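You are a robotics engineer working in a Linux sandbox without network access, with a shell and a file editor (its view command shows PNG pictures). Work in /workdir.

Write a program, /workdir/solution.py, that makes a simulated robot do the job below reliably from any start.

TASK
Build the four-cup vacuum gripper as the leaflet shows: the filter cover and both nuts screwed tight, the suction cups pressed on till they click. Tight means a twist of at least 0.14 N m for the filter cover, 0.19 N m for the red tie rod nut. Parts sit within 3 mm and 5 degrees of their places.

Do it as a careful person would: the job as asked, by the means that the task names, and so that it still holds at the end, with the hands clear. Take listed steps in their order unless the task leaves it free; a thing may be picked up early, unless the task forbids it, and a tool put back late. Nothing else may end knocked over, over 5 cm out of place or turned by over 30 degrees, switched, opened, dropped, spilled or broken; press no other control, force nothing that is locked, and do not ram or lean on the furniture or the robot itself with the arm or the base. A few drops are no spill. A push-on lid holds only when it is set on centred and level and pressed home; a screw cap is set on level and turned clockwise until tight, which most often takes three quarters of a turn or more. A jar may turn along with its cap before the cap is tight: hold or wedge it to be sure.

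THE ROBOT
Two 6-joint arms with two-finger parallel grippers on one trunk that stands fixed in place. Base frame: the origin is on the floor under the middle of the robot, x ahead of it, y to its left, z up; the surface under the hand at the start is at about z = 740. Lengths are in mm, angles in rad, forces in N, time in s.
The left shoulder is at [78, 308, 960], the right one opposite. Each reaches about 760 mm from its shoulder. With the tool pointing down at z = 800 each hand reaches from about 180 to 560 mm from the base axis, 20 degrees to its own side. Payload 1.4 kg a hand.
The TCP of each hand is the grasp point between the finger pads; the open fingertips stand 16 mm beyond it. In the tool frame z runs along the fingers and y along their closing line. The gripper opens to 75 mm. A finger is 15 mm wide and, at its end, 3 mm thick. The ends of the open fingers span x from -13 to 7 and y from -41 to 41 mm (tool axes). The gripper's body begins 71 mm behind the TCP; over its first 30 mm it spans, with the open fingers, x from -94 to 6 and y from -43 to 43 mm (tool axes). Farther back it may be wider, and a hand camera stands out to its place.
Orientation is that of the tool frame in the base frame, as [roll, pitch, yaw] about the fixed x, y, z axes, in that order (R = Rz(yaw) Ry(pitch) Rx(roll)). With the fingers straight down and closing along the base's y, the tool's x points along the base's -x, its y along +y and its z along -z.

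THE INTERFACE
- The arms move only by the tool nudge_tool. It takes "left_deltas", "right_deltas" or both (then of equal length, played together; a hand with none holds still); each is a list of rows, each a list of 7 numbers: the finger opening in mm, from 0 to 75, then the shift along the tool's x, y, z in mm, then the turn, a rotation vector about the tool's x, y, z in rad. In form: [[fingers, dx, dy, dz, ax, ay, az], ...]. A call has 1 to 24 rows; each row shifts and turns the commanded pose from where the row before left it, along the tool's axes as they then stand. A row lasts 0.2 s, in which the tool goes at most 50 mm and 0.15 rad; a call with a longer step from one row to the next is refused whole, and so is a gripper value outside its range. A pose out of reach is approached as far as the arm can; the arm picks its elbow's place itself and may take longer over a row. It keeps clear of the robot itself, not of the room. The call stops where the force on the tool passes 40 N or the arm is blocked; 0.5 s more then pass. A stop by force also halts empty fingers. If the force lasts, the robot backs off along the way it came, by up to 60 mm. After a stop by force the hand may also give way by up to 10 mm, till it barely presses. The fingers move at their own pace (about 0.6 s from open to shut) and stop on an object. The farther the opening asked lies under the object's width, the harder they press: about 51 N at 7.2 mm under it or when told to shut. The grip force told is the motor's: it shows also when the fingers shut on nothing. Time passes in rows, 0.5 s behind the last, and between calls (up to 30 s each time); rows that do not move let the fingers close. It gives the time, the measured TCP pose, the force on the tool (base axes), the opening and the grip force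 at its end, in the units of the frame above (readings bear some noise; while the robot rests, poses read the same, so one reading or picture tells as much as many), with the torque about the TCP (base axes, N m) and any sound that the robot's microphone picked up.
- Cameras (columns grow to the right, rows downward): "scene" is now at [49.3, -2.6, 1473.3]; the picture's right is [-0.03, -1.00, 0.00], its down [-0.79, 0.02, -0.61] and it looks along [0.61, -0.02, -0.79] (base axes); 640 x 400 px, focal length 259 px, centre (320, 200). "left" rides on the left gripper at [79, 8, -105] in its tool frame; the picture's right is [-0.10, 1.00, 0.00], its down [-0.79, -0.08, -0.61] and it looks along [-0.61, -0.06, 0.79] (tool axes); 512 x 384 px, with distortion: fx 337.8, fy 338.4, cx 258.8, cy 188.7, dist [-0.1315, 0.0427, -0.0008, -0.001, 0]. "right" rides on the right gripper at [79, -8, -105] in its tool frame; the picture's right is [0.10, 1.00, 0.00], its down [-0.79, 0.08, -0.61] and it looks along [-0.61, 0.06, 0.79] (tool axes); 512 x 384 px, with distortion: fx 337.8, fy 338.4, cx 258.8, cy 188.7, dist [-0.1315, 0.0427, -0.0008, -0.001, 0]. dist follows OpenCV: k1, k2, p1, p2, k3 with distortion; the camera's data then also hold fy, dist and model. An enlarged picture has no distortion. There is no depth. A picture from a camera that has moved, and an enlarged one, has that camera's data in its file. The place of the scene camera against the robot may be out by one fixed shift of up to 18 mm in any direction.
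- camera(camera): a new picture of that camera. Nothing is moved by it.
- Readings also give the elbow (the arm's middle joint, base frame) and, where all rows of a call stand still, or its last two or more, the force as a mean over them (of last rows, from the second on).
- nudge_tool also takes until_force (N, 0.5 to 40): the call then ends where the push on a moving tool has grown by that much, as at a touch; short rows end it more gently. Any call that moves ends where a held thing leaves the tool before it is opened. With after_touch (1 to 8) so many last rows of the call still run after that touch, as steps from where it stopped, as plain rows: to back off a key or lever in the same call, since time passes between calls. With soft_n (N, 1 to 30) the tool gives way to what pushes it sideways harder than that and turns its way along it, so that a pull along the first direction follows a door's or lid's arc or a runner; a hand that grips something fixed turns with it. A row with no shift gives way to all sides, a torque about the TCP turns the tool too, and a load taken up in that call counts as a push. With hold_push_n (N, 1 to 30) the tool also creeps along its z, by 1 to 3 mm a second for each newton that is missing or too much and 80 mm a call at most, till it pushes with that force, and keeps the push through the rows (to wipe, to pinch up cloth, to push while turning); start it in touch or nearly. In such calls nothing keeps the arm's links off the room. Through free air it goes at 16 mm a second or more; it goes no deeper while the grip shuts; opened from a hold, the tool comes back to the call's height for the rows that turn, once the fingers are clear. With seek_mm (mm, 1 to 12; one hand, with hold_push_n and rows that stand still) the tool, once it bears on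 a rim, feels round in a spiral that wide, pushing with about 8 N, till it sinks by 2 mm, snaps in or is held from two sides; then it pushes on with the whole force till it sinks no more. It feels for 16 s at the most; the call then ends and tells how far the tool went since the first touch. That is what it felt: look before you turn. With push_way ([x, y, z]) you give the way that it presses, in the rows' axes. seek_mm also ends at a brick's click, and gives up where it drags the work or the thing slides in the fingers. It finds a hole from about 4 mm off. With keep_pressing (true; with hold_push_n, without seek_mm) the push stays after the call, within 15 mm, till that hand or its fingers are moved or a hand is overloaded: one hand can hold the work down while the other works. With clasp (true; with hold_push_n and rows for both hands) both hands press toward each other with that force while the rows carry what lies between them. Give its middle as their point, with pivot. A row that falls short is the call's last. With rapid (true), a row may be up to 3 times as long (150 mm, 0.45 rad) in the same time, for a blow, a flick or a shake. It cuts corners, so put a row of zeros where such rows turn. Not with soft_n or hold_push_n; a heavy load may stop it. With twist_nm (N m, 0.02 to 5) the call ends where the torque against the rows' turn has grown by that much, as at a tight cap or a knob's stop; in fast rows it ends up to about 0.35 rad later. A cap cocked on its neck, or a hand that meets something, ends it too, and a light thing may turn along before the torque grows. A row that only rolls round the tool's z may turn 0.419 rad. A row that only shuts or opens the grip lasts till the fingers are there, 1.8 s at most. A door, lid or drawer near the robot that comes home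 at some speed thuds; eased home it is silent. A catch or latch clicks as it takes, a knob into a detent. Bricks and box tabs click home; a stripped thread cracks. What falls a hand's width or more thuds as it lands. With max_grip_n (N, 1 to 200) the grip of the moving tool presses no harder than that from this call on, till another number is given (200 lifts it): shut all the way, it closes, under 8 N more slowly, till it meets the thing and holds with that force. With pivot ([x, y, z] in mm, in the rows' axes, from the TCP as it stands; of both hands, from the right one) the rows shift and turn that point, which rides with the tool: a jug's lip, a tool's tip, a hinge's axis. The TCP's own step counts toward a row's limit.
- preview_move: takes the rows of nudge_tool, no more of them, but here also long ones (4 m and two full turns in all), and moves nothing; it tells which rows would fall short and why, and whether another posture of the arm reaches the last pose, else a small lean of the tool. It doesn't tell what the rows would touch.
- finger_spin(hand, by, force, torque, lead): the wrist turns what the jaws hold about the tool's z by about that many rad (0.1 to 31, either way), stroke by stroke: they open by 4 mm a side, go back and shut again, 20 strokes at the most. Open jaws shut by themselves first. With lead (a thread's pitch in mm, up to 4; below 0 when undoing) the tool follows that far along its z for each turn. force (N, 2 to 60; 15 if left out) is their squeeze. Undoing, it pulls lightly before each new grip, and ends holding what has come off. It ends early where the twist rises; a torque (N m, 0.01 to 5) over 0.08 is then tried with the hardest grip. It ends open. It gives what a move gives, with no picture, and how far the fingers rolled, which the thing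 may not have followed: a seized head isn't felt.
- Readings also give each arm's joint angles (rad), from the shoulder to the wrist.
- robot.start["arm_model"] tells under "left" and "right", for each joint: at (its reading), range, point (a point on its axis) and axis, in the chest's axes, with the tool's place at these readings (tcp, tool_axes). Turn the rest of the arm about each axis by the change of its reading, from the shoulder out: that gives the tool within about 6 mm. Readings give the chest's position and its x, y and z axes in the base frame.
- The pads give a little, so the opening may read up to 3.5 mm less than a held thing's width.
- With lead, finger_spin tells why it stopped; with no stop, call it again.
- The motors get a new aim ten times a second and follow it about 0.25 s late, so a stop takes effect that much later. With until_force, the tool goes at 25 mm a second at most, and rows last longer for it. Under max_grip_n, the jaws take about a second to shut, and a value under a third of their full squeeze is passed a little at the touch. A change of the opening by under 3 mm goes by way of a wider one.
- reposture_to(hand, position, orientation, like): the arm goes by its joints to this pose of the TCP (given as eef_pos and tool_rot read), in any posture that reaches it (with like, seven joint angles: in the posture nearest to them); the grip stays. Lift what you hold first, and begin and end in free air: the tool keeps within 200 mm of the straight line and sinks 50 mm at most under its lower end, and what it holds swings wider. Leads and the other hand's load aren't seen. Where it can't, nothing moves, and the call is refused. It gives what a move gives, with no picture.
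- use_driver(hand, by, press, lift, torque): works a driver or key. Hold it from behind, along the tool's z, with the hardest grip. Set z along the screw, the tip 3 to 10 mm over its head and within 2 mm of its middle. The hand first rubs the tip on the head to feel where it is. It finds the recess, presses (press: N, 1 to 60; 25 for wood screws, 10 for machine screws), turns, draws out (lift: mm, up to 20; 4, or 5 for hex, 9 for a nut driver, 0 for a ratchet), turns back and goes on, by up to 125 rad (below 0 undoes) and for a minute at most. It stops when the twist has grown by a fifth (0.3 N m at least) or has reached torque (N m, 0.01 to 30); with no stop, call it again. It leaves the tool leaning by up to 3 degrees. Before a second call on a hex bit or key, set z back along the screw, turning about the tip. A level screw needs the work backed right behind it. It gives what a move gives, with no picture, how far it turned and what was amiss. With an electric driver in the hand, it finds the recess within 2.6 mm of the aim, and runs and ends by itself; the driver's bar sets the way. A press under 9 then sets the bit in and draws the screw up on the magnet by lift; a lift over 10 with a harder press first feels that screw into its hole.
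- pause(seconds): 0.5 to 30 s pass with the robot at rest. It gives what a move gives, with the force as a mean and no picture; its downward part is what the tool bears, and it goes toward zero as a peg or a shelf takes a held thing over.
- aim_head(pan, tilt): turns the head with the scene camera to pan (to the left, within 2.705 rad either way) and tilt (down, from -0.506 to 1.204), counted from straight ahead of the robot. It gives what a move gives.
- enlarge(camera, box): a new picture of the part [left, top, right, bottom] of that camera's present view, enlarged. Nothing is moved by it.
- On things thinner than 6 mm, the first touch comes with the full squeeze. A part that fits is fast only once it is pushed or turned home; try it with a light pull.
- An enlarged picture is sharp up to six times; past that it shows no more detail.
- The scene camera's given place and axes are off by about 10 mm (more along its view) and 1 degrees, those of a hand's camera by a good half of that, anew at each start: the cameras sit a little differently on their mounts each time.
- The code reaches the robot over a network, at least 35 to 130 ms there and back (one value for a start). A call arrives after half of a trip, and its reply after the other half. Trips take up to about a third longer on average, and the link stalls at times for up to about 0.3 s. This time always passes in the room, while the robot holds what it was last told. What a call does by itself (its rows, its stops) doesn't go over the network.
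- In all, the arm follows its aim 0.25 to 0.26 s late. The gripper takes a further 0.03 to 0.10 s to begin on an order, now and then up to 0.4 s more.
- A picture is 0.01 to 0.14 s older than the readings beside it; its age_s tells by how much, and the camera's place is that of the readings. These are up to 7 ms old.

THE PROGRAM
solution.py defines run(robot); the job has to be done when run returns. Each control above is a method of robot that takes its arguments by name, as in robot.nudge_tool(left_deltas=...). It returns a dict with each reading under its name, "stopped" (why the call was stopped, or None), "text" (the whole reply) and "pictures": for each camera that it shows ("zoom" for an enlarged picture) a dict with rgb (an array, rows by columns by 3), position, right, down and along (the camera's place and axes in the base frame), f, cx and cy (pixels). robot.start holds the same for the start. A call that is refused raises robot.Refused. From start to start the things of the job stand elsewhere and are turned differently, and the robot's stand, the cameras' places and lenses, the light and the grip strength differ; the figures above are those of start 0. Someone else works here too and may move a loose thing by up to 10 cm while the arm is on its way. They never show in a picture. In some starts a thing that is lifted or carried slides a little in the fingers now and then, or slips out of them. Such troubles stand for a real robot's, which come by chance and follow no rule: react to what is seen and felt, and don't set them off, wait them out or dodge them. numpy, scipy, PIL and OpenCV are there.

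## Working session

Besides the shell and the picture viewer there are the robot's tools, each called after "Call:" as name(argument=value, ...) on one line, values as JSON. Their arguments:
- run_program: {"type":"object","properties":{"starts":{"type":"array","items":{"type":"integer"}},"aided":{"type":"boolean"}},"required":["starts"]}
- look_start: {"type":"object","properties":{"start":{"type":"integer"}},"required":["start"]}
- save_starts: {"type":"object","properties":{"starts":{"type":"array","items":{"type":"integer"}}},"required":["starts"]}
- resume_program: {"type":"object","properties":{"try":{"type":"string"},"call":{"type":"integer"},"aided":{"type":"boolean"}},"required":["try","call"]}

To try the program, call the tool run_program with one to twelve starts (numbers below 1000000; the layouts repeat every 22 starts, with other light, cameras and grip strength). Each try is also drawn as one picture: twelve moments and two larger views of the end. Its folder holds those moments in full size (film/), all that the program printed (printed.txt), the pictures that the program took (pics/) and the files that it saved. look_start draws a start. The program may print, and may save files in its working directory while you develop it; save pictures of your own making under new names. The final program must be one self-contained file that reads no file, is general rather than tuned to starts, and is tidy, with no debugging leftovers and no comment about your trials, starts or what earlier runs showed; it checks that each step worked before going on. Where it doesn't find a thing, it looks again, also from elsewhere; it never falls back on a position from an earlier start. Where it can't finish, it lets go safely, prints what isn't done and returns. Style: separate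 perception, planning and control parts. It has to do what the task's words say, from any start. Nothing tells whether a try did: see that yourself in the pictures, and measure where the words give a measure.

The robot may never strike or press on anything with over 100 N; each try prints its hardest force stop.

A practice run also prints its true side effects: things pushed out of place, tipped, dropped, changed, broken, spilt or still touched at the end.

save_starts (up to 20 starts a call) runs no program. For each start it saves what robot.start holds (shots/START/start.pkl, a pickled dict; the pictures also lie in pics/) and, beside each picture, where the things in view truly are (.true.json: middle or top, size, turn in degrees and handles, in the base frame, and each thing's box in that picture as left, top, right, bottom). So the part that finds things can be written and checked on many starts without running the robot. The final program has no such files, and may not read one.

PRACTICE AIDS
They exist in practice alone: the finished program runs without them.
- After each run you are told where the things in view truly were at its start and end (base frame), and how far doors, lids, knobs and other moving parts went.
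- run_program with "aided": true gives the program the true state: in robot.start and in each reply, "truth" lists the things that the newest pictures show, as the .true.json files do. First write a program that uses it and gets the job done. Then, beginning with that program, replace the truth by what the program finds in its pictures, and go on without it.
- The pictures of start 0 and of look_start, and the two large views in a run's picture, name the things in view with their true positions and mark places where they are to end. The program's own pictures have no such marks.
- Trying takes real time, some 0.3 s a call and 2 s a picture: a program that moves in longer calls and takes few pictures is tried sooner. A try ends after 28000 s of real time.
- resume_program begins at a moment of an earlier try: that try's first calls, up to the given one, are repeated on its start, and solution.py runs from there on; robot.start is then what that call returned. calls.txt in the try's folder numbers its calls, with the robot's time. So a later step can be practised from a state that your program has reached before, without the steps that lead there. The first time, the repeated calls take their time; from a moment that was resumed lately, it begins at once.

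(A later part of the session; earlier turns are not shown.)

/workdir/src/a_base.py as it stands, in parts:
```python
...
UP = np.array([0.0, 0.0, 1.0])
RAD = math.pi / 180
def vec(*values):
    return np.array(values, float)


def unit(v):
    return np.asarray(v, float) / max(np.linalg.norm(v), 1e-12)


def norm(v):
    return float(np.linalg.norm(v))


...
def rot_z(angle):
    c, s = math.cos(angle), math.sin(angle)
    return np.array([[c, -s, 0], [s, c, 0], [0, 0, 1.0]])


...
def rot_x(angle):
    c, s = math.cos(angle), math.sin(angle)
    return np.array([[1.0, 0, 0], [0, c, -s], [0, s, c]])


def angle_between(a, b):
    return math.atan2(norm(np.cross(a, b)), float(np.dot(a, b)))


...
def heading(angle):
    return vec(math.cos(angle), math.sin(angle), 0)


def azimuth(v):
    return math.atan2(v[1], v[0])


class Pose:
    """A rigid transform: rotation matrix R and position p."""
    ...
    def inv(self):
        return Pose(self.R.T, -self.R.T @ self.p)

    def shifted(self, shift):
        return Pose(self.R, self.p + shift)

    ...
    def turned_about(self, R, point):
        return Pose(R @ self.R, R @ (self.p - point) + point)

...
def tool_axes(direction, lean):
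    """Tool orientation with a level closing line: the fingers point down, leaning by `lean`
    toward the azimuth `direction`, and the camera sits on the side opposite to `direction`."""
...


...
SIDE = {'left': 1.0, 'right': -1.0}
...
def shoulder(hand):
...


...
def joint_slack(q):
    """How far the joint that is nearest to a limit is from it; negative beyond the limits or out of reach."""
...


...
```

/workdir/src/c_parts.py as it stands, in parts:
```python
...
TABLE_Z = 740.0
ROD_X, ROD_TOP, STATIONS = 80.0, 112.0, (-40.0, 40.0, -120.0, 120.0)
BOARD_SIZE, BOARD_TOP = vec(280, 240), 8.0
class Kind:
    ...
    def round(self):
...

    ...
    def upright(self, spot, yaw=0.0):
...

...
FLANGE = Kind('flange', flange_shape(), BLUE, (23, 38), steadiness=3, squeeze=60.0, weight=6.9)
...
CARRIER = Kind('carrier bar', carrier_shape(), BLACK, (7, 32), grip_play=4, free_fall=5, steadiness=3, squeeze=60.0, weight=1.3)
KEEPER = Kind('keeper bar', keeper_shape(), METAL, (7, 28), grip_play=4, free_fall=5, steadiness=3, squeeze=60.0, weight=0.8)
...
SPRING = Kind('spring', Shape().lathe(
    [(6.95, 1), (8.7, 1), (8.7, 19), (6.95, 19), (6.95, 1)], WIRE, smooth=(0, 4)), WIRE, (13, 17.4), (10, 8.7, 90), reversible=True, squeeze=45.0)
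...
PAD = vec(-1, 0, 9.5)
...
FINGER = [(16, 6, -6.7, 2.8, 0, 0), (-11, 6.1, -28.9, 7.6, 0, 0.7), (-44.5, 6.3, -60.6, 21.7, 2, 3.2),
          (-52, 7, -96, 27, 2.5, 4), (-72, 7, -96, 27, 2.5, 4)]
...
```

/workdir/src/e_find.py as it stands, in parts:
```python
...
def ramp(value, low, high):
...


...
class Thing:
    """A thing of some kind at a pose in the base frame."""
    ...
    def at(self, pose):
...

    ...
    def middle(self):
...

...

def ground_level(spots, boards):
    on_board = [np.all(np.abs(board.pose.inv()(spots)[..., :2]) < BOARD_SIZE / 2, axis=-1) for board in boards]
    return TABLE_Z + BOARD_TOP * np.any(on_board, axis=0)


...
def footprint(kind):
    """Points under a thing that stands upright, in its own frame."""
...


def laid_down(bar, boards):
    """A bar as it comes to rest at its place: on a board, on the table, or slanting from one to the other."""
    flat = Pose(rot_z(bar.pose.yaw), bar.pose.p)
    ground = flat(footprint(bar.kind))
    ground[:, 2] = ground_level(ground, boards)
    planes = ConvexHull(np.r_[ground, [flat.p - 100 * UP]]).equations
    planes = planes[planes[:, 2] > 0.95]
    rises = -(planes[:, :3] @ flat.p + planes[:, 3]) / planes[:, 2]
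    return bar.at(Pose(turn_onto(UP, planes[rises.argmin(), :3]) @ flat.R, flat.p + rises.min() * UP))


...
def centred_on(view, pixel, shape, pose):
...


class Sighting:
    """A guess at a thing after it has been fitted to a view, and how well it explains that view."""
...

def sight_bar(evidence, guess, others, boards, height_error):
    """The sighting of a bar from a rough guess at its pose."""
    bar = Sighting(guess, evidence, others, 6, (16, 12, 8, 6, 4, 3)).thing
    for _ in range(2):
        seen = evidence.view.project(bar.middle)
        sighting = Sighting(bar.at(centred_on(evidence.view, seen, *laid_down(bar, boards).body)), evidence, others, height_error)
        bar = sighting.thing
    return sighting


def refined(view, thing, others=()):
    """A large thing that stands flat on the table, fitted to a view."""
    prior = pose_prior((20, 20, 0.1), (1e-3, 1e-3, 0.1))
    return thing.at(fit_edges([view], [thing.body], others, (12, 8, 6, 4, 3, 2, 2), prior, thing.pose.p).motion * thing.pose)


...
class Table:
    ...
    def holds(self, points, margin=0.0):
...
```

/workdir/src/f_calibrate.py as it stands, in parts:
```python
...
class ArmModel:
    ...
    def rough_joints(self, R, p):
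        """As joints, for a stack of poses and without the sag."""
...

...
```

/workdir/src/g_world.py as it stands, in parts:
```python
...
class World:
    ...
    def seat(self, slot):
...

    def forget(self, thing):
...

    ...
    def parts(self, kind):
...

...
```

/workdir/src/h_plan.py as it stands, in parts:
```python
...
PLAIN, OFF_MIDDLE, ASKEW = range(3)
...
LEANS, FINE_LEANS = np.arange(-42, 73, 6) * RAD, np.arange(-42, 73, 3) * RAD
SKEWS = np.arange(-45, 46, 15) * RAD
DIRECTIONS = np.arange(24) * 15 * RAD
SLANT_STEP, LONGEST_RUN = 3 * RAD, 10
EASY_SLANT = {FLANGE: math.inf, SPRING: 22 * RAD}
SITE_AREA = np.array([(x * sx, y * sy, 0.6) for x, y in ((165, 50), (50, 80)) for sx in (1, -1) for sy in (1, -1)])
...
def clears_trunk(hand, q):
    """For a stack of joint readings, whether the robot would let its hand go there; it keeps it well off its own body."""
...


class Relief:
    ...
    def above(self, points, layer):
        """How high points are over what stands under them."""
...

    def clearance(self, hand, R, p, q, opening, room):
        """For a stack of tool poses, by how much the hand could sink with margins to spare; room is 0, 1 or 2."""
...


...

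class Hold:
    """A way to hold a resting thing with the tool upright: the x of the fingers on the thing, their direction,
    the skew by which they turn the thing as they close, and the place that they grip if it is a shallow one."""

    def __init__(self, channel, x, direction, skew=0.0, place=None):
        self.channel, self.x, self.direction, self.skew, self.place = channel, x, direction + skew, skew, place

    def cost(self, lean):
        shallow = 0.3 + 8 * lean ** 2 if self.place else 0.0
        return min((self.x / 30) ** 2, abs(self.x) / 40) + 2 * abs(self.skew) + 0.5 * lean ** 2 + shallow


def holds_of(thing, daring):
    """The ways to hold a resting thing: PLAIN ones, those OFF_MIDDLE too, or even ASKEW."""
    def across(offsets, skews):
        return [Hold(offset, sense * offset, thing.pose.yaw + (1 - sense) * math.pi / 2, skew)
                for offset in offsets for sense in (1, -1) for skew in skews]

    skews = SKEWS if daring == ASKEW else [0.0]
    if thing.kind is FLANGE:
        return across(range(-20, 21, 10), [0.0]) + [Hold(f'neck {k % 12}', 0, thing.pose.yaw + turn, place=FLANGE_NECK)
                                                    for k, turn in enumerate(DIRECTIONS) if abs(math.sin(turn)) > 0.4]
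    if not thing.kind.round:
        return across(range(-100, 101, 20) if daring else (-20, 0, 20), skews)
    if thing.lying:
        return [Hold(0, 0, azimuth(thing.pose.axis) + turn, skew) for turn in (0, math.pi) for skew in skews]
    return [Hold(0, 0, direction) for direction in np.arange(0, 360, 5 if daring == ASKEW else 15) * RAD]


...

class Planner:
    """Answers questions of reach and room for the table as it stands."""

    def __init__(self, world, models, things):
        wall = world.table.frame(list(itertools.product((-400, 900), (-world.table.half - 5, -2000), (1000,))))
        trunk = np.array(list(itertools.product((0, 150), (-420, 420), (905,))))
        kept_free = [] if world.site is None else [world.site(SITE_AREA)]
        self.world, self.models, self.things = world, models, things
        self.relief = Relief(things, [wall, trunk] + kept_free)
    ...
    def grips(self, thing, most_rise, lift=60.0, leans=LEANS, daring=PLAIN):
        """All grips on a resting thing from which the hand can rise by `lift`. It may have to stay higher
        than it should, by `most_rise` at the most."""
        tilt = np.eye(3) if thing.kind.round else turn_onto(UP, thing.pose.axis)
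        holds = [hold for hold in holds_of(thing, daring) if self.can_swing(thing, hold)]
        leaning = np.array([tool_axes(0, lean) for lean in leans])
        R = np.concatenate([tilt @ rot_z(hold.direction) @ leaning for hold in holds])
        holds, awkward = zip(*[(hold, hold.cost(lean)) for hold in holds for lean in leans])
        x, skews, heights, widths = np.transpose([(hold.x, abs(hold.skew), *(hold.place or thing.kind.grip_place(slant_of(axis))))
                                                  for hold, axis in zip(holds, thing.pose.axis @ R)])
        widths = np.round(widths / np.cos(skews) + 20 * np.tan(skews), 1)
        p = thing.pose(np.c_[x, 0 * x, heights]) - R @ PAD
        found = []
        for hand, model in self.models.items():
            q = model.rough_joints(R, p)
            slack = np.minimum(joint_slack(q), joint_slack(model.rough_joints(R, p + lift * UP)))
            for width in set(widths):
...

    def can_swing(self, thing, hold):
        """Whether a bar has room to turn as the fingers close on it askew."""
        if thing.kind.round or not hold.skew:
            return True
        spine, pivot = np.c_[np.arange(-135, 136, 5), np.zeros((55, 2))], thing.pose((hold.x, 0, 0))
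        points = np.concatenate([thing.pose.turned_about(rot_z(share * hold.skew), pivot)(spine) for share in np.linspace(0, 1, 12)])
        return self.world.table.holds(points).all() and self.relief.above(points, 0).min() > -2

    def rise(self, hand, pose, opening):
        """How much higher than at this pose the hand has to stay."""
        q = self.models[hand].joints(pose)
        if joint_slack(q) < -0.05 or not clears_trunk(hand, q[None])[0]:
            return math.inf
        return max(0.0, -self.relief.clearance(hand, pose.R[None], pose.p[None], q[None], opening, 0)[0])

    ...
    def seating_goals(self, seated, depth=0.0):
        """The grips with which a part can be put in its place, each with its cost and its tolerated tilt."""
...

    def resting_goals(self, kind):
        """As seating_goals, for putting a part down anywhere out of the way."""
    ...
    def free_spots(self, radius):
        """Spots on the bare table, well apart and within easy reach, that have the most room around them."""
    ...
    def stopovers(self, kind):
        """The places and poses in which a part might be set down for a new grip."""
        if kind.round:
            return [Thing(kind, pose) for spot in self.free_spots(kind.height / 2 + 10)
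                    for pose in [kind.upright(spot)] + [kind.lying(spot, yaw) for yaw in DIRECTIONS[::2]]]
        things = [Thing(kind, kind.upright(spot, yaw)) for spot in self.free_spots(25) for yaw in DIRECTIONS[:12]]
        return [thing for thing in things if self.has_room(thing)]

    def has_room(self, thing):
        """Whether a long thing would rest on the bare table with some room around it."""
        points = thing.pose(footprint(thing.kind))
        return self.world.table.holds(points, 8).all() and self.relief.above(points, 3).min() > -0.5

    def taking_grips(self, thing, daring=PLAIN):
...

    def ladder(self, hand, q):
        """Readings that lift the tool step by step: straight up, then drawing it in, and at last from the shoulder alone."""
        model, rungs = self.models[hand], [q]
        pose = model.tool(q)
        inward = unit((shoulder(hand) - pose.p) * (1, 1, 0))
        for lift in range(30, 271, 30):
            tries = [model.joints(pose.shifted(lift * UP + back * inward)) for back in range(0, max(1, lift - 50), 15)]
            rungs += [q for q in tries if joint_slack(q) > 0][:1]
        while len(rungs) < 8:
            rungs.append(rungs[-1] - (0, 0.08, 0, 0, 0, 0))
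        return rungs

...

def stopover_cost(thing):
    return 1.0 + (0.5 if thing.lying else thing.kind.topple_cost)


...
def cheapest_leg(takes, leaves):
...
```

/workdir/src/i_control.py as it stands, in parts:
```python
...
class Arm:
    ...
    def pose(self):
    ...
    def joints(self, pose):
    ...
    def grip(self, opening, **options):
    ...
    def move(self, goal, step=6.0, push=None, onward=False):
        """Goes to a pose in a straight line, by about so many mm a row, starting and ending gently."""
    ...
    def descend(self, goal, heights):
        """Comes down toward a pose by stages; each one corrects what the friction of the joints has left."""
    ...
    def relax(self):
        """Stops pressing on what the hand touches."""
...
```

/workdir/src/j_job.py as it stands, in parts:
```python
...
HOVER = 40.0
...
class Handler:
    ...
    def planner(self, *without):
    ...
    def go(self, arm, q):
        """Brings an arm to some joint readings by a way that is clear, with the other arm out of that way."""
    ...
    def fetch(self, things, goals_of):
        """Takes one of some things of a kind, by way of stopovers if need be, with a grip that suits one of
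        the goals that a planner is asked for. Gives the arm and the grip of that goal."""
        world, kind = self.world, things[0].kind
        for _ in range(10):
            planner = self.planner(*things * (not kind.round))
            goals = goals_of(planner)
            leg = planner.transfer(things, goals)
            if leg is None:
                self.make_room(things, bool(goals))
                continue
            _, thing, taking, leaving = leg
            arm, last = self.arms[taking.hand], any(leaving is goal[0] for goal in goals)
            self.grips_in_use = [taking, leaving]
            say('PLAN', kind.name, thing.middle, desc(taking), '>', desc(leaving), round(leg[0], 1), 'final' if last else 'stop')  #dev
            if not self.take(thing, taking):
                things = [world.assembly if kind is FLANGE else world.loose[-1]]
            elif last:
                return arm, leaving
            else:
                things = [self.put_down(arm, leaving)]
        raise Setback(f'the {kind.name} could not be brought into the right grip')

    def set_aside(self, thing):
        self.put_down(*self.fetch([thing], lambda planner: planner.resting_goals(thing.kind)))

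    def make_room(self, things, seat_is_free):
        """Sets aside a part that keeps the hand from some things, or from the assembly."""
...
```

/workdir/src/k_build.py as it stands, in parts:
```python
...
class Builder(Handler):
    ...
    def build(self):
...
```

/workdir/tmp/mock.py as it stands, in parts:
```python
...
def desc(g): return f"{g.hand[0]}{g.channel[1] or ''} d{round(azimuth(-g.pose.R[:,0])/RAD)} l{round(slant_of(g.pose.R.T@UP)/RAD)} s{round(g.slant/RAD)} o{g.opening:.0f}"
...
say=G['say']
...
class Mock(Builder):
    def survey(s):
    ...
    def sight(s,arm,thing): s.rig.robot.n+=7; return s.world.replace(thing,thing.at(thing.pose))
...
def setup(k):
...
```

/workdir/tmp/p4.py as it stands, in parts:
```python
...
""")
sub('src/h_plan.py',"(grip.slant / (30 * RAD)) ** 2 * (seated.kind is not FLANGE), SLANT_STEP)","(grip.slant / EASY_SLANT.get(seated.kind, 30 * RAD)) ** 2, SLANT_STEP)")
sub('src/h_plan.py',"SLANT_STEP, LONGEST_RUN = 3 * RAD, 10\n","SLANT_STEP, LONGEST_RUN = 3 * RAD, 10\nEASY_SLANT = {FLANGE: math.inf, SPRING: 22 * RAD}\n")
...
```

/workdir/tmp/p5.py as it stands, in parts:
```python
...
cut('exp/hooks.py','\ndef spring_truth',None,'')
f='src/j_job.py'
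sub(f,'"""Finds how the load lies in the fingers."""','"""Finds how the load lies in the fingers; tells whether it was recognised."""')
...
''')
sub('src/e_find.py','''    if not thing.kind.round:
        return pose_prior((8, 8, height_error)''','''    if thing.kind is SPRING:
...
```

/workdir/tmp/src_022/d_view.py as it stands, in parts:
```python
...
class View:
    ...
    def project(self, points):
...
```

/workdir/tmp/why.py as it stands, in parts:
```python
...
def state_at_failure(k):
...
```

```bash
cd /workdir; cat > tmp/cant.py <<'EOF'
from tmp.why import *
for k in (1,15):
    b=state_at_failure(k); w=b.world; t=w.parts(SPRING)[0]; P=b.planner(t); hand='right'; m=b.models[hand]
    for cant in (0,10,15,20,25,30,35):
        C=[(c,d,l) for c in {cant,-cant} for d in range(-180,180,5) for l in range(-48,73,3)]
        R=np.array([rot_z(d*RAD)@rot_x(c*RAD)@tool_axes(0,l*RAD) for c,d,l in C]); p=t.pose((0,0,13))-R@PAD
        q=m.rough_joints(R,p); sl=np.minimum(joint_slack(q),joint_slack(m.rough_joints(R,p+60*UP))); n=np.flatnonzero(sl>0.02)
        if not len(n): continue
        rise=np.array([-P.relief.clearance(hand,R[n],p[n],q[n],17.4+o,room) for room,o in ((0,7),(1,11))])
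        o=np.argsort(rise[0])[:4]
        print(k,cant,len(n),[(C[n[i]],rise[:,i].round(1).tolist(),round(float(sl[n[i]]),2)) for i in o])
EOF
./py tmp/cant.py
```

```text
1 0 104 [((0, 15, 51), [14.3, 18.5], 0.13), ((0, 35, 57), [15.7, 31.8], 0.08), ((0, 0, 51), [18.5, 18.5], 0.17), ((0, -5, 51), [18.5, 18.5], 0.1)]
1 10 222 [((-10, 35, 51), [4.3, 18.2], 0.03), ((-10, 35, 54), [11.8, 18.8], 0.29), ((-10, 40, 54), [11.8, 19.1], 0.15), ((-10, 15, 51), [12.4, 163.3], 0.28)]
1 15 232 [((15, -15, 48), [3.7, 16.8], 0.13), ((-15, 40, 51), [6.1, 6.1], 0.2), ((15, -20, 48), [8.8, 11.1], 0.1), ((-15, 20, 48), [8.8, 166.7], 0.11)]
1 20 250 [((-20, 45, 48), [2.5, 7.5], 0.16), ((-20, 40, 48), [2.5, 3.2], 0.25), ((20, -15, 48), [6.0, 18.7], 0.29), ((20, -35, 48), [6.8, 13.8], 0.13)]
1 25 277 [((-25, 40, 42), [3.4, 164.3], 0.03), ((25, -30, 42), [3.4, 6.9], 0.03), ((-25, 60, 51), [3.4, 4.2], 0.17), ((25, -50, 51), [3.4, 8.1], 0.1)]
1 30 340 [((30, -120, -24), [3.1, 4.1], 0.03), ((30, -120, -27), [3.2, 4.2], 0.03), ((30, -30, 39), [4.1, 5.1], 0.12), ((-30, 55, 39), [4.1, 5.1], 0.15)]
1 35 438 [((-35, 125, -12), [3.2, 4.3], 0.07), ((35, -115, -12), [3.2, 4.3], 0.08), ((-35, 130, -15), [3.4, 4.5], 0.03), ((35, -110, -15), [3.4, 4.5], 0.08)]
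15 0 131 [((0, -5, 48), [10.9, 10.9], 0.19), ((0, 0, 48), [10.9, 10.9], 0.22), ((0, -10, 48), [10.9, 10.9], 0.11), ((0, 5, 48), [10.9, 10.9], 0.21)]
15 10 274 [((-10, 40, 51), [4.3, 18.2], 0.13), ((-10, 30, 48), [9.6, 12.9], 0.18), ((-10, 25, 48), [10.0, 10.9], 0.26), ((10, -15, 48), [10.9, 12.9], 0.3)]
15 15 293 [((-15, 30, 45), [3.2, 6.5], 0.16), ((-15, 25, 45), [3.4, 3.7], 0.19), ((15, -15, 45), [3.7, 3.7], 0.18), ((-15, 40, 48), [4.5, 11.7], 0.22)]
15 20 320 [((20, -35, 42), [2.5, 4.5], 0.08), ((-20, 35, 42), [2.5, 4.5], 0.12), ((20, -20, 42), [2.5, 3.2], 0.07), ((-20, 40, 42), [2.5, 4.5], 0.06)]
15 25 366 [((-25, 45, 39), [3.3, 4.2], 0.17), ((-25, 50, 39), [3.3, 4.2], 0.11), ((25, -25, 39), [3.3, 4.2], 0.05), ((-25, 30, 39), [3.3, 4.2], 0.08)]
15 30 449 [((-30, 125, -15), [2.6, 3.6], 0.04), ((30, -120, -15), [2.6, 3.6], 0.06), ((30, -120, -18), [2.8, 3.8], 0.07), ((-30, 125, -18), [2.8, 3.8], 0.05)]
15 35 604 [((-35, 110, -3), [2.6, 3.7], 0.05), ((-35, 115, -3), [2.6, 3.7], 0.08), ((35, -115, -3), [2.6, 3.7], 0.06), ((35, -110, -3), [2.6, 3.7], 0.08)]
```

```bash
cd /workdir; cat > tmp/p7.py <<'EOF'
from tmp.ed import *
f='src/h_plan.py'
cut(f,'class Hold:','def holds_of','''class Hold:
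    """A way to hold a resting thing with the tool upright: the x of the fingers on the thing, their direction, the skew
    and the cant by which they turn and tilt the thing as they close, and the place that they grip if it is a shallow one."""

    def __init__(self, channel, x, direction, skew=0.0, place=None, cant=0.0):
        self.channel, self.x, self.skew, self.place = channel, x, skew, place
        self.R, self.off_square = rot_z(direction + skew) @ rot_x(cant), abs(skew) + abs(cant)

    def cost(self, lean):
        shallow = 0.3 + 8 * lean ** 2 if self.place else 0.0
        return min((self.x / 30) ** 2, abs(self.x) / 40) + 2 * self.off_square + 0.5 * lean ** 2 + shallow


''')
sub(f,'''    return [Hold(0, 0, direction) for direction in np.arange(0, 360, 5 if daring == ASKEW else 15) * RAD]
''','''    if daring != ASKEW:
        return [Hold(0, 0, direction) for direction in DIRECTIONS]
    return [Hold(0, 0, direction * RAD, cant=cant * RAD) for cant in CANTS for direction in range(0, 360, 10 if cant else 5)]
''')
sub(f,"SKEWS = np.arange(-45, 46, 15) * RAD\n","SKEWS, CANTS = np.arange(-45, 46, 15) * RAD, (0, -15, 15, -22, 22)\n")
sub(f,"tilt @ rot_z(hold.direction) @ leaning","tilt @ hold.R @ leaning")
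sub(f,"(hold.x, abs(hold.skew), *(","(hold.x, hold.off_square, *(")
EOF
./py tmp/p7.py; cat > tmp/l9.py <<'EOF'
from tmp.why import *
b=state_at_failure(9); w=b.world; t=w.parts(KEEPER)[0]; P=b.planner(t)
print([desc(g) for g in P.taking_grips(t,ASKEW)])
S=P.stopovers(KEEPER); print(len(S),[(s.pose.p[:2].round(),round(s.pose.yaw/RAD)) for s in S], P.free_spots(25))
print(sorted({(g.channel,round(g.slant/RAD)) for g,_,_ in P.resting_goals(KEEPER) if g.hand=='left' and abs(g.channel[1])>=40 and abs(g.slant)>.3}))
EOF
./py tmp/l9.py | cut -c1-1500;  ./py tmp/mock.py -v 1 15 | grep -E 'left|spring' | cut -c1-200
```

```text
['l-80 d46 l48 s48 o71', 'l-80 d46 l51 s51 o71', 'l80 d-134 l-36 s-36 o71', 'l80 d-134 l-33 s-33 o71']
1 [(array([ 375., -475.]), 120)] [array([440., -35., 740.]), array([465.,  35., 740.]), array([510., -20., 740.]), array([420., 530., 740.]), array([ 330., -530.,  740.]), array([350., 515., 740.]), array([ 375., -475.,  740.])]
[]
1 left 0 sim 991 cpu 14 legs 28 maxcost 3.5 | SITE [380. 120. 740.] 80 ['spacer', 'spacer'] 
   PLAN spring [ 494.46 -433.94  750.  ] r d0 l6 s6 o34 > r d105 l6 s6 o34 0.3 final 
   PLAN spring [ 554.97 -112.81  750.  ] r d-90 l-18 s-18 o34 > r d-60 l-18 s-18 o34 1.2 final 
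   PLAN spring [535.37 -70.08 750.01] r d-75 l6 s6 o34 > r d75 l6 s6 o34 0.3 final 
   PLAN spring [ 768.51 -224.7   749.99] r d63 l48 s48 o34 > r d90 l48 s48 o34 3.5 stop 
   PLAN spring [370. -80. 750.] l d-60 l6 s6 o34 > l d45 l6 s6 o34 0.1 final 
15 left 0 sim 1105 cpu 17 legs 31 maxcost 3.3 | SITE [400.  90. 740.] 60 ['suction cup', 'filter cover', 'spacer'] 
   PLAN spring [491.42 -87.46 750.  ] l d75 l-12 s-12 o28 > l d-120 l-12 s-12 o34 1.0 final 
   PLAN spring [ 535.91 -228.9   758.01] r d0 l6 s6 o34 > r d90 l6 s6 o34 0.3 final 
   PLAN spring [684.52 -22.21 750.01] r d15 l48 s48 o34 > r d30 l48 s48 o34 1.7 stop 
   PLAN spring [365. 245. 750.] l d15 l0 s0 o34 > l d30 l0 s0 o34 0.0 final 
   PLAN spring [ 760.26 -284.79  749.98] r d45 l45 s45 o30 > r d30 l42 s42 o34 3.3 stop 
   PLAN spring [365. 245. 750.] l d15 l0 s0 o34 > l d-150 l0 s0 o34 0.0 final 
```

```bash
cd /workdir; cat > tmp/p8.py <<'EOF'
from tmp.ed import *
f='src/h_plan.py'
cut(f,'def holds_of','    if thing.kind is FLANGE:\n        return across','''def holds_of(thing, daring):
    """The ways to hold a resting thing: PLAIN ones, those OFF_MIDDLE too, or even ASKEW."""
    def across(offsets):
        return [Hold(offset, sense * offset, thing.pose.yaw + (1 - sense) * math.pi / 2) for offset in offsets for sense in (1, -1)]

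''')
sub(f,"across(range(-20, 21, 10), [0.0])","across(range(-20, 21, 10))")
sub(f,"across(range(-100, 101, 20) if daring else (-20, 0, 20), skews)","across(range(-60, 61, 20) if daring else (-20, 0, 20))")
sub(f,"""        return [Hold(0, 0, azimuth(thing.pose.axis) + turn, skew) for turn in (0, math.pi) for skew in skews]
""","""        return [Hold(0, 0, azimuth(thing.pose.axis) + turn, skew) for turn in (0, math.pi) for skew in (SKEWS if daring == ASKEW else [0.0])]
""")
sub(f,"self.channel, self.x, self.skew, self.place = channel, x, skew, place","self.channel, self.x, self.place = channel, x, place")
sub(f,"        holds = [hold for hold in holds_of(thing, daring) if self.can_swing(thing, hold)]\n","        holds = holds_of(thing, daring)\n")
cut(f,'    def can_swing(','    def rise(','')
sub(f,'''class Planner:''','''class Drag:
    """A level stroke of the shut fingers that are set into an end hole of a bar, and how the bar trails after them."""

    def __init__(self, bar, end, stroke):
        self.hole, self.stroke, self.bars = vec(end, 0, HOLE_TOP[bar.kind]), stroke, [bar]
        for step in [stroke / 8] * 8:
            pose = self.bars[-1].pose
            head, tail = pose((end, 0, 0)), pose((-0.6 * end, 0, 0))
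            turn = azimuth(head + step - tail) - azimuth(head - tail)
            self.bars.append(bar.at(pose.turned_about(rot_z(turn), head).shifted(step)))


class Planner:''')
sub(f,"EASY_SLANT = {","HOLE_TOP = {CARRIER: 17.5, KEEPER: 8.0}\nEASY_SLANT = {")
sub(f,'''    def ladder(self, hand, q):''','''    def drag(self, bar, goals):
        """The best way to pull a bar to where it can be taken to one of the goals: the drag, the hand, and
        its pose at the start; or None."""
        def cost(result):
            leg = cheapest_leg([(result, grip) for grip in self.taking_grips(result)], goals)
            return leg[0] if leg else min(norm(result.middle - shoulder(hand)) for hand in SIDE) / 50

        drags = [Drag(bar, end, length * heading(direction)) for end in STATIONS[2:] for direction in DIRECTIONS
                 for length in (60, 100, 140, 190) if end * bar.pose.R[:, 0] @ heading(direction) > -25]
        free = [drag for drag in drags if self.can_slide(drag.bars)]
        for drag in sorted(free, key=lambda drag: cost(drag.bars[-1]) + cost(drag.bars[-3]) + norm(drag.stroke) / 100):
            starts = [start for hand in SIDE for start in self.drag_starts(drag, hand)]
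            if starts:
                return (drag, *min(starts, key=lambda start: start[0])[1:])
        return None

    def can_slide(self, bars):
        """Whether a bar stays on the table and has no less room than at first as it goes through some poses."""
        points = np.array([bar.pose(footprint(bar.kind)) for bar in bars[2:]])
        return self.world.table.holds(points, 10).all() and self.relief.above(points, 0).min() > -3

    def drag_starts(self, drag, hand):
        """The tool poses, with their cost and the hand, from which a drag can be carried out."""
        directions, leans = np.transpose(list(itertools.product(DIRECTIONS, LEANS)))
        R = np.array([tool_axes(*angles) for angles in zip(directions, leans)])
        corners = np.c_[np.where(leans > 0, FINGER[0][1], FINGER[0][2]), 0 * leans, np.full(len(R), FINGER[0][0])]
        p = drag.bars[0].pose(drag.hole) - np.einsum('kij,kj->ki', R, corners)
        fine, slack = np.arange(len(R)), np.full(len(R), math.inf)
        for share, lift in itertools.product(np.linspace(0, 1, 6), (3, 60)):
            moved = p[fine] + share * drag.stroke + lift * UP
            q = self.models[hand].rough_joints(R[fine], moved)
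            slack[fine] = np.minimum(slack[fine], joint_slack(q))
            near = slack[fine] > 0.05
            if not near.any():
                return []
            fine = fine[near][clears_trunk(hand, q[near]) & (self.relief.clearance(hand, R[fine][near], moved[near], q[near], 0, 0) > 0)]
        return [(abs(abs(leans[k]) - 0.5) + ramp(slack[k], 0.4, 0.05), hand, Pose(R[k], p[k])) for k in fine]

    def ladder(self, hand, q):''')
cut(f,'''        things = [Thing(kind, kind.upright(spot, yaw)) for spot in self.free_spots(25)''','    def has_room(','''        spots = sorted((vec(x, y, TABLE_Z) for x in range(280, 561, 35) for y in range(-630, 631, 35)),
                       key=lambda spot: min(abs(norm((spot - shoulder(hand))[:2]) - 350) for hand in SIDE))
        return [thing for yaw in DIRECTIONS[:12] for side in SIDE.values() for thing in itertools.islice(
            filter(self.has_room, (Thing(kind, kind.upright(spot, yaw)) for spot in spots if side * spot[1] >= 0)), 1)]

''')
sub(f,'"""Whether a bar stays on the table and has no less room than at first as it goes through some poses."""','"""Whether a bar stays on the table and meets nothing as it goes through some poses."""')

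f='src/j_job.py'
sub(f,'''            if leg is None:
                self.make_room(things, bool(goals))
                continue
''','''            if leg is None:
                drag = planner.drag(things[0], goals) if goals and kind in HOLE_TOP else None
                if drag:
                    things = [self.pull_closer(things[0], *drag)]
                else:
                    self.make_room(things, bool(goals))
                continue
''')
sub(f,'''    def set_aside(self''','''    def pull_closer(self, bar, drag, hand, start):
        """Sets the shut fingers into an end hole of a bar and draws it over the table; gives it as it then lies."""
        arm = self.arms[hand]
        say('PLAN DRAG', bar.middle, hand, drag.hole, drag.stroke, start.axis, drag.bars[-1].middle, round(drag.bars[-1].pose.yaw / RAD), 0, '')  #dev
        arm.opening = 50.0
        self.go(arm, arm.joints(start.shifted(HOVER * UP)))
        seen = self.sight(arm, bar)
        start = start.shifted(seen.pose(drag.hole) - bar.pose(drag.hole))
        self.world.forget(seen)
        arm.grip(0.0, max_grip_n=20.0)
        arm.descend(start, (15, 6))
        arm.move(start.shifted(-3 * UP), push=2.5)
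        arm.move(start.shifted(drag.stroke - 3 * UP), 8, onward=True)
        arm.relax()
        arm.move(arm.pose.shifted(HOVER * UP))
        self.world.loose.append(drag.bars[-1])
        self.survey()
        return self.world.parts(bar.kind)[0]

    def set_aside(self''')
EOF
./py tmp/p8.py;  ./py tmp/mock.py -v 9 14 2 8 15| grep -E 'left|keeper|DRAG|carrier' | cut -c1-260
```

```text
9 left 7 sim 1760 cpu 57 legs 19 maxcost 2.1 | SITE [350.  60. 740.] 70 ['filter cover', 'nut'] 
   PLAN carrier bar [460.45 411.56 766.08] l d-4 l0 s0 o49 > l d-110 l0 s0 o49 0.2 final 
   PLAN plunger [ 397.17 -250.06  778.23] r d0 l0 s0 o37 > r d60 l0 s0 o37 0.0 final | SETBACK the keeper bar could not be brought into the right grip | SETBACK the keeper bar could not be brought into the right grip | SETBACK the keeper bar could not be broug
14 left 0 sim 939 cpu 13 legs 25 maxcost 3.0 | SITE [380. -90. 740.] 120 ['suction cup'] 
   PLAN carrier bar [494.82 452.93 763.27] l d28 l10 s12 o49 > l d-60 l12 s12 o49 0.4 final 
   PLAN keeper bar [563.86  54.42 747.79] r d33 l36 s36 o35 > r d120 l36 s36 o45 3.0 final 
2 left 0 sim 939 cpu 14 legs 28 maxcost 4.2 | SITE [350.  30. 740.] 60 ['filter cover'] 
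   PLAN carrier bar [478.62 451.04 765.97] l d19 l0 s0 o49 > l d60 l0 s0 o49 0.2 final 
   PLAN keeper bar [586.6   62.94 744.07] l d-87 l51 s51 o45 > l d-120 l48 s48 o45 4.2 final 
8 left 0 sim 961 cpu 13 legs 28 maxcost 3.5 | SITE [320.  60. 740.] 80 ['suction cup', 'suction cup'] 
   PLAN carrier bar [385.3  563.16 764.95] l d-14 l8 s6 o49 > l d-100 l6 s6 o49 0.1 final 
   PLAN keeper bar [621.12 422.47 750.36] l d2 l21 s24 o45 > l d-100 l24 s24 o45 1.0 final 
15 left 0 sim 1105 cpu 15 legs 31 maxcost 3.3 | SITE [400.  90. 740.] 60 ['suction cup', 'filter cover', 'spacer'] 
   PLAN carrier bar [535.91 578.65 763.15] l d56 l16 s18 o49 > l d-120 l18 s18 o49 0.5 final 
   PLAN keeper bar [628.98 384.43 751.99] l d15 l18 s18 o45 > l d-120 l18 s18 o45 0.9 final 
```

```bash
cd /workdir; sed -i "s/say('PLAN DRAG',/say('PLAN', 'DRAG',/; s/round(drag.bars\[-1\].pose.yaw \/ RAD), 0, '')/round(drag.bars[-1].pose.yaw \/ RAD), 0, 'drag')/" src/j_job.py; cat > tmp/l9.py <<'EOF'
from tmp.why import *
import tmp.mock as M
for k in (9,14):
    class Stop(Exception): pass
    r,b=setup(k); G['print']=lambda *a:None
    def pc(s,*a): raise Stop
    Mock.pull_closer=pc
    try: b.build()
    except Stop: pass
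    w=b.world; t=w.parts(KEEPER)[0]; P=b.planner(t); slot=b.to_do[0]; goals=P.seating_goals(w.seat(slot),slot.depth)
    drags = [Drag(t, end, length * heading(direction)) for end in STATIONS[2:] for direction in DIRECTIONS
                 for length in (60, 100, 140, 190) if end * t.pose.R[:, 0] @ heading(direction) > -25]
    print(k,t.pose.p,t.pose.axis,len(drags))
    im=np.dstack([np.clip(P.relief.layers[0].astype(float)/3+40*(P.relief.layers[0]>0),0,255).astype(np.uint8)]*3).copy()
    for d in drags:
        if P.can_slide(d.bars):
            res=d.bars[-1]; leg=cheapest_leg([(res,g) for g in P.taking_grips(res)],goals)
            print(t.pose(d.hole).round(),d.stroke.round(),res.middle.round(),round(res.pose.yaw/RAD),leg and round(leg[0],1),[len(P.drag_starts(d,h)) for h in SIDE])
    for p in t.pose(footprint(KEEPER)): im[int(p[0]-100),int(p[1]+800)]=(0,0,255)
    cv2.imwrite(f'tmp/r{k}.png',im[::-1,::-1][:, 300:1500])
cv2.imwrite('tmp/r.png',np.hstack([cv2.imread(f'tmp/r{k}.png') for k in (9,14)])[::2,::2])
EOF
./py tmp/l9.py | cut -c1-150
```

```text
9 [648.26 269.5  740.06] [-0. -0.  1.] 104
[649. 149. 748.] [-30. -52.   0.] [635. 217. 744.] 83 None [23, 0]
[649. 149. 748.] [-16. -58.   0.] [641. 211. 744.] 86 None [21, 0]
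[649. 149. 748.] [-26. -97.   0.] [635. 172. 744.] 84 None [20, 0]
[649. 149. 748.] [ -36. -135.    0.] [628. 133. 744.] 83 None [17, 0]
[649. 149. 748.] [ -49. -184.    0.] [619.  85. 744.] 81 None [11, 0]
[649. 149. 748.] [ -0. -60.   0.] [649. 209. 744.] 90 None [17, 0]
[649. 149. 748.] [  -0. -100.    0.] [649. 169. 744.] 90 None [13, 0]
[649. 149. 748.] [  -0. -140.    0.] [649. 130. 744.] 90 None [6, 0]
[649. 149. 748.] [  -0. -190.    0.] [649.  80. 744.] 90 None [1, 0]
[649. 149. 748.] [ 16. -58.   0.] [656. 211. 744.] 94 None [13, 0]
[649. 149. 748.] [ 26. -97.   0.] [662. 172. 744.] 96 None [6, 0]
[649. 149. 748.] [  36. -135.    0.] [669. 133. 744.] 98 None [1, 0]
[649. 149. 748.] [  49. -184.    0.] [679.  84. 744.] 99 None [0, 0]
[649. 149. 748.] [ 30. -52.   0.] [662. 216. 744.] 98 None [9, 0]
[649. 149. 748.] [ 50. -87.   0.] [674. 180. 744.] 102 None [2, 0]
[649. 149. 748.] [ 42. -42.   0.] [668. 225. 744.] 102 None [5, 0]
[649. 149. 748.] [ 52. -30.   0.] [671. 236. 744.] 104 None [4, 0]
[647. 389. 748.] [60.  0.  0.] [672. 275. 744.] 73 None [10, 0]
[647. 389. 748.] [100.   0.   0.] [691. 283. 744.] 62 None [0, 0]
[647. 389. 748.] [140.   0.   0.] [714. 294. 744.] 52 None [0, 0]
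[647. 389. 748.] [58. 16.  0.] [672. 290. 744.] 74 None [10, 0]
[647. 389. 748.] [97. 26.  0.] [693. 307. 744.] 65 None [0, 0]
[647. 389. 748.] [135.  36.   0.] [716. 326. 744.] 57 None [0, 0]
[647. 389. 748.] [184.  49.   0.] [751. 349. 744.] 48 None [0, 0]
[647. 389. 748.] [52. 30.  0.] [671. 303. 744.] 76 None [10, 0]
[647. 389. 748.] [87. 50.  0.] [690. 328. 744.] 69 None [2, 0]
[647. 389. 748.] [121.  70.   0.] [712. 353. 744.] 62 None [0, 0]
[647. 389. 748.] [165.  95.   0.] [744. 386. 744.] 55 None [0, 0]
[647. 389. 748.] [42. 42.  0.] [667. 314. 744.] 79 None [10, 0]
[647. 389. 748.] [71. 71.  0.] [683. 345. 744.] 73 None [3, 0]
[647. 389. 748.] [99. 99.  0.] [702. 377. 744.] 68 None [0, 0]
[647. 389. 748.] [134. 134.   0.] [728. 416. 744.] 64 None [0, 0]
[647. 389. 748.] [30. 52.  0.] [662. 322. 744.] 83 None [15, 0]
[647. 389. 748.] [50. 87.  0.] [674. 358. 744.] 79 None [8, 0]
[647. 389. 748.] [ 70. 121.   0.] [687. 395. 744.] 75 None [1, 0]
[647. 389. 748.] [ 95. 165.   0.] [706. 440. 744.] 72 None [0, 0]
[647. 389. 748.] [16. 58.  0.] [655. 328. 744.] 86 None [19, 0]
[647. 389. 748.] [26. 97.  0.] [661. 367. 744.] 84 None [13, 0]
[647. 389. 748.] [ 36. 135.   0.] [668. 406. 744.] 83 None [8, 0]
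[647. 389. 748.] [ 49. 184.   0.] [678. 454. 744.] 81 None [2, 0]
[647. 389. 748.] [ 0. 60.  0.] [648. 329. 744.] 90 None [25, 0]
[647. 389. 748.] [  0. 100.   0.] [648. 369. 744.] 90 None [19, 0]
[647. 389. 748.] [  0. 140.   0.] [648. 409. 744.] 90 None [17, 0]
[647. 389. 748.] [  0. 190.   0.] [648. 459. 744.] 90 None [10, 0]
14 [659.61  91.89 743.94] [0.27 0.02 0.96] 112
[669. -28. 752.] [-60.   0.   0.] [637.  88. 748.] 76 None [8, 8]
[669. -28. 752.] [-100.    0.    0.] [619.  80. 748.] 65 None [7, 1]
[669. -28. 752.] [-140.    0.    0.] [597.  69. 748.] 55 None [5, 0]
[669. -28. 752.] [-190.    0.    0.] [564.  54. 748.] 44 None [3, 0]
[669. -28. 752.] [-58. -16.   0.] [637.  73. 748.] 77 None [8, 8]
[669. -28. 752.] [-97. -26.   0.] [618.  56. 748.] 67 None [7, 0]
[669. -28. 752.] [-135.  -36.    0.] [595.  38. 748.] 58 None [5, 0]
[669. -28. 752.] [-184.  -49.    0.] [561.  14. 748.] 50 None [3, 0]
[669. -28. 752.] [-52. -30.   0.] [639.  60. 748.] 79 None [8, 8]
[669. -28. 752.] [-87. -50.   0.] [621.  35. 748.] 71 None [7, 0]
[669. -28. 752.] [-121.  -70.    0.] [599.   9. 748.] 64 None [4, 0]
[669. -28. 752.] [-165.  -95.    0.] [569. -23. 748.] 57 None [2, 0]
[669. -28. 752.] [-42. -42.   0.] [643.  48. 748.] 81 None [8, 8]
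[669. -28. 752.] [-71. -71.   0.] [628.  17. 748.] 75 None [7, 0]
[669. -28. 752.] [-99. -99.   0.] [610. -14. 748.] 70 None [4, 0]
[669. -28. 752.] [-134. -134.    0.] [584. -54. 748.] 65 None [2, 0]
[669. -28. 752.] [-30. -52.   0.] [648.  40. 748.] 85 None [7, 8]
[669. -28. 752.] [-50. -87.   0.] [638.   4. 748.] 80 None [6, 3]
[669. -28. 752.] [-16. -58.   0.] [655.  34. 748.] 89 None [3, 8]
[669. -28. 752.] [-26. -97.   0.] [650.  -5. 748.] 86 None [0, 7]
[669. -28. 752.] [ -0. -60.   0.] [663.  32. 748.] 92 None [0, 7]
[669. -28. 752.] [  -0. -100.    0.] [663.  -8. 748.] 92 None [0, 7]
[669. -28. 752.] [  -0. -140.    0.] [664. -48. 748.] 92 None [0, 5]
[669. -28. 752.] [  -0. -190.    0.] [665. -98. 748.] 91 None [0, 4]
[669. -28. 752.] [ 16. -58.   0.] [670.  34. 748.] 96 None [0, 7]
[669. -28. 752.] [ 26. -97.   0.] [677.  -5. 748.] 98 None [0, 7]
[669. -28. 752.] [  36. -135.    0.] [685. -44. 748.] 99 None [0, 4]
[669. -28. 752.] [  49. -184.    0.] [695. -93. 748.] 100 None [0, 3]
[669. -28. 752.] [ 30. -52.   0.] [676.  38. 748.] 100 None [0, 5]
[669. -28. 752.] [ 50. -87.   0.] [689.   2. 748.] 104 None [0, 1]
[669. -28. 752.] [ 42. -42.   0.] [682.  47. 748.] 104 None [0, 2]
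[655. 212. 752.] [60.  0.  0.] [684.  95. 748.] 76 None [13, 0]
[655. 212. 752.] [58. 16.  0.] [684. 110. 748.] 77 None [13, 0]
[655. 212. 752.] [97. 26.  0.] [703. 127. 748.] 67 None [2, 0]
[655. 212. 752.] [52. 30.  0.] [682. 124. 748.] 79 None [15, 0]
[655. 212. 752.] [87. 50.  0.] [700. 148. 748.] 71 None [5, 0]
[655. 212. 752.] [121.  70.   0.] [722. 174. 748.] 64 None [0, 0]
[655. 212. 752.] [42. 42.  0.] [678. 135. 748.] 81 None [20, 0]
[655. 212. 752.] [71. 71.  0.] [694. 166. 748.] 75 None [11, 0]
[655. 212. 752.] [99. 99.  0.] [712. 198. 748.] 70 None [2, 0]
[655. 212. 752.] [134. 134.   0.] [737. 237. 748.] 65 None [0, 0]
[655. 212. 752.] [30. 52.  0.] [673. 144. 748.] 85 None [23, 0]
[655. 212. 752.] [50. 87.  0.] [684. 180. 748.] 80 None [16, 0]
[655. 212. 752.] [ 70. 121.   0.] [697. 216. 748.] 77 None [9, 0]
[655. 212. 752.] [ 95. 165.   0.] [714. 261. 748.] 73 None [1, 0]
[655. 212. 752.] [16. 58.  0.] [666. 150. 748.] 89 None [29, 0]
[655. 212. 752.] [26. 97.  0.] [672. 188. 748.] 86 None [22, 0]
[655. 212. 752.] [ 36. 135.   0.] [678. 227. 748.] 84 None [20, 0]
[655. 212. 752.] [ 49. 184.   0.] [687. 276. 748.] 82 None [13, 0]
[655. 212. 752.] [ 0. 60.  0.] [659. 152. 748.] 92 None [32, 0]
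[655. 212. 752.] [  0. 100.   0.] [658. 192. 748.] 92 None [29, 0]
[655. 212. 752.] [  0. 140.   0.] [657. 232. 748.] 92 None [27, 0]
[655. 212. 752.] [  0. 190.   0.] [657. 282. 748.] 91 None [25, 0]
```

View /workdir/tmp/r.png

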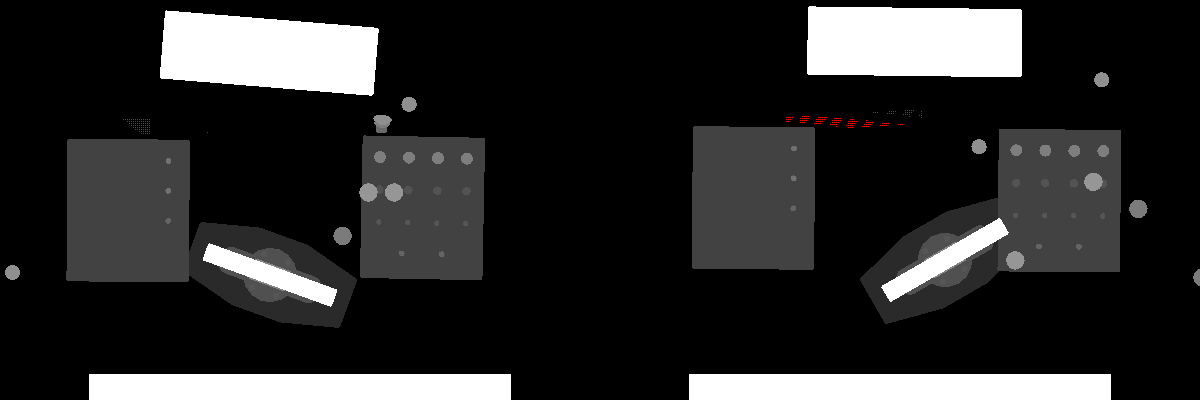

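```bash
cd /workdir; cat > tmp/p9.py <<'EOF'
from tmp.ed import *
f='src/h_plan.py'
cut(f,'    def drag(self, bar, goals):','    def drag_starts','''    def drag(self, bar):
        """The first stroke of the best way, of one or two, to pull a bar within easy reach: the drag, the hand, and
        its pose at the start; or None."""
        @functools.lru_cache(maxsize=None)
        def start_of(drag):
            return min((start for hand in SIDE for start in self.drag_starts(drag, hand)), key=lambda start: start[0], default=None)

        def cost(way):
            return max(remoteness(way[-1].bars[-1]), 520) + sum(15 + norm(drag.stroke) / 10 for drag in way)

        ways = [[first] + second for first in self.free_drags(bar) for second in [[]] + [[drag] for drag in self.free_drags(first.bars[-1])]]
        for way in sorted(ways, key=cost):
            if cost(way) < remoteness(bar) and all(map(start_of, way)):
                return (way[0], *start_of(way[0])[1:])
        return None

    def free_drags(self, bar):
        """The drags in which a bar trails behind the fingers, stays on the table and meets nothing."""
        def is_free(drag):
            points = np.array([each.pose(footprint(bar.kind)[::3]) for each in drag.bars[1:]])
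            return self.world.table.holds(points, 10).all() and self.relief.above(points, np.arange(8)[:, None] // 3).min() > -3

        return filter(is_free, (Drag(bar, end, length * heading(direction)) for end in STATIONS[2:] for direction in DIRECTIONS
                                for length in (70, 120, 170, 220) if end * bar.pose.R[:, 0] @ heading(direction) > -25))

''')
sub(f,"np.arange(8)[:, None] // 3","0")
sub(f,'''def stopover_cost(''','''def remoteness(bar):
    """The distance of a bar from the nearer shoulder, and more if it lies crosswise."""
    sights = [(bar.middle - shoulder(hand)) * (1, 1, 0) for hand in SIDE]
    return min(norm(sight) + 170 * (unit(sight) @ bar.pose.R[:, 1]) ** 2 for sight in sights)


def stopover_cost(''')
f='src/j_job.py'
cut(f,'''            if leg is None:
                drag =''','            _, thing, taking, leaving = leg','''            drag = kind in HOLE_TOP and goals and (leg is None or leg[0] > 3.2) and planner.drag(things[0])
            if drag:
                things = [self.pull_closer(things[0], *drag)]
                continue
            if leg is None:
                self.make_room(things, bool(goals))
                continue
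''')
f='src/e_find.py'
sub(f,'''def ground_level(spots, boards):
    on_board = [np.all(np.abs(board.pose.inv()(spots)[..., :2]) < BOARD_SIZE / 2, axis=-1) for board in boards]''','''def ground_level(spots, boards, margin=0.0):
    on_board = [np.all(np.abs(board.pose.inv()(spots)[..., :2]) < BOARD_SIZE / 2 - margin, axis=-1) for board in boards]''')
sub(f,"def laid_down(bar, boards):","def laid_down(bar, boards, margin):")
sub(f,"ground[:, 2] = ground_level(ground, boards)","ground[:, 2] = ground_level(ground, boards, margin)")
cut(f,'def sight_bar(','def refined','''def sight_bar(evidence, guess, others, boards, height_error):
    """The sighting of a bar from a rough guess at its pose. One at the very edge of a board may lie on it or beside it."""
    bar = Sighting(guess, evidence, others, 6, (16, 12, 8, 6, 4, 3)).thing
    for _ in range(2):
        seen = evidence.view.project(bar.middle)
        guesses = [bar.at(centred_on(evidence.view, seen, *laid_down(bar, boards, margin).body)) for margin in (5.0, 0.0)]
        sighting = max((Sighting(guess, evidence, others, height_error) for guess in guesses),
                       key=lambda s: s.fit.support - 0.3 * angle_between(s.thing.pose.axis, UP))
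        bar = sighting.thing
    return sighting


''')
EOF
./py tmp/p9.py; ./py tmp/scan.py 14 9 8 10 15;  ./py tmp/mock.py -v 9 14 2 | grep -E 'left|keeper|DRAG|carrier' | cut -c1-260
```

```text
14 6s front [300. -11.] 700 leaflet [450. -13.] 0 [] []
9 6s front [289.  67.] 701 leaflet [439.  10.] -3 [] [('suction cup', 'lying'), ('spring', 'lying')]
8 7s front [250. 124.] 700 leaflet [444. -14.] -1 [] [('spring', 'lying')]
10 7s front [205. 134.] 700 leaflet [459.  37.] -6 [] []
15 6s front [316.  40.] 699 leaflet [443.  34.] 1 [] []
9 left 0 sim 1026 cpu 16 legs 30 maxcost 3.1 | SITE [350.  60. 740.] 70 ['filter cover', 'nut'] 
   PLAN carrier bar [460.45 411.56 766.08] l d-4 l0 s0 o49 > l d-110 l0 s0 o49 0.2 final 
   PLAN DRAG [648.26 269.5  744.07] left [-120.    0.    8.] [ -56.94 -212.5     0.  ] [ 0.37 -0.64 -0.67] [612.52  55.3  744.07] 80 0 drag 
   PLAN DRAG [612.52  55.3  744.07] right [-120.    0.    8.] [-115.91   31.06    0.  ] [ 0.43  0.25 -0.87] [559.66  54.55 744.07] 46 0 drag 
   PLAN keeper bar [559.66  54.55 744.07] r d46 l36 s36 o45 > r d70 l36 s36 o45 2.1 final 
14 left 0 sim 964 cpu 14 legs 27 maxcost 2.6 | SITE [380. -90. 740.] 120 ['suction cup'] 
   PLAN carrier bar [494.82 452.93 763.27] l d28 l10 s12 o49 > l d-60 l12 s12 o49 0.4 final 
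   PLAN DRAG [666.32  92.38 744.09] left [-120.    0.    8.] [-120.    0.    0.] [ 0.57 -0.57 -0.59] [614.46  76.05 744.09] 60 0 drag 
   PLAN DRAG [614.46  76.05 744.09] left [-120.    0.    8.] [-190.53  110.      0.  ] [ 0.25 -0.43 -0.87] [482.42  95.59 744.09] 6 0 drag 
   PLAN keeper bar [482.42  95.59 744.09] l d6 l12 s12 o45 > l d-60 l12 s12 o45 0.6 final 
2 left 0 sim 959 cpu 14 legs 29 maxcost 2.2 | SITE [350.  30. 740.] 60 ['filter cover'] 
   PLAN carrier bar [478.62 451.04 765.97] l d19 l0 s0 o49 > l d60 l0 s0 o49 0.2 final 
   PLAN DRAG [586.6   62.94 744.07] left [120.   0.   8.] [-170.    0.    0.] [ 0.15 -0.57 -0.81] [497.07 100.32 744.07] 137 0 drag 
   PLAN keeper bar [497.07 100.32 744.07] l d-43 l0 s0 o45 > l d60 l0 s0 o45 0.3 final 
```

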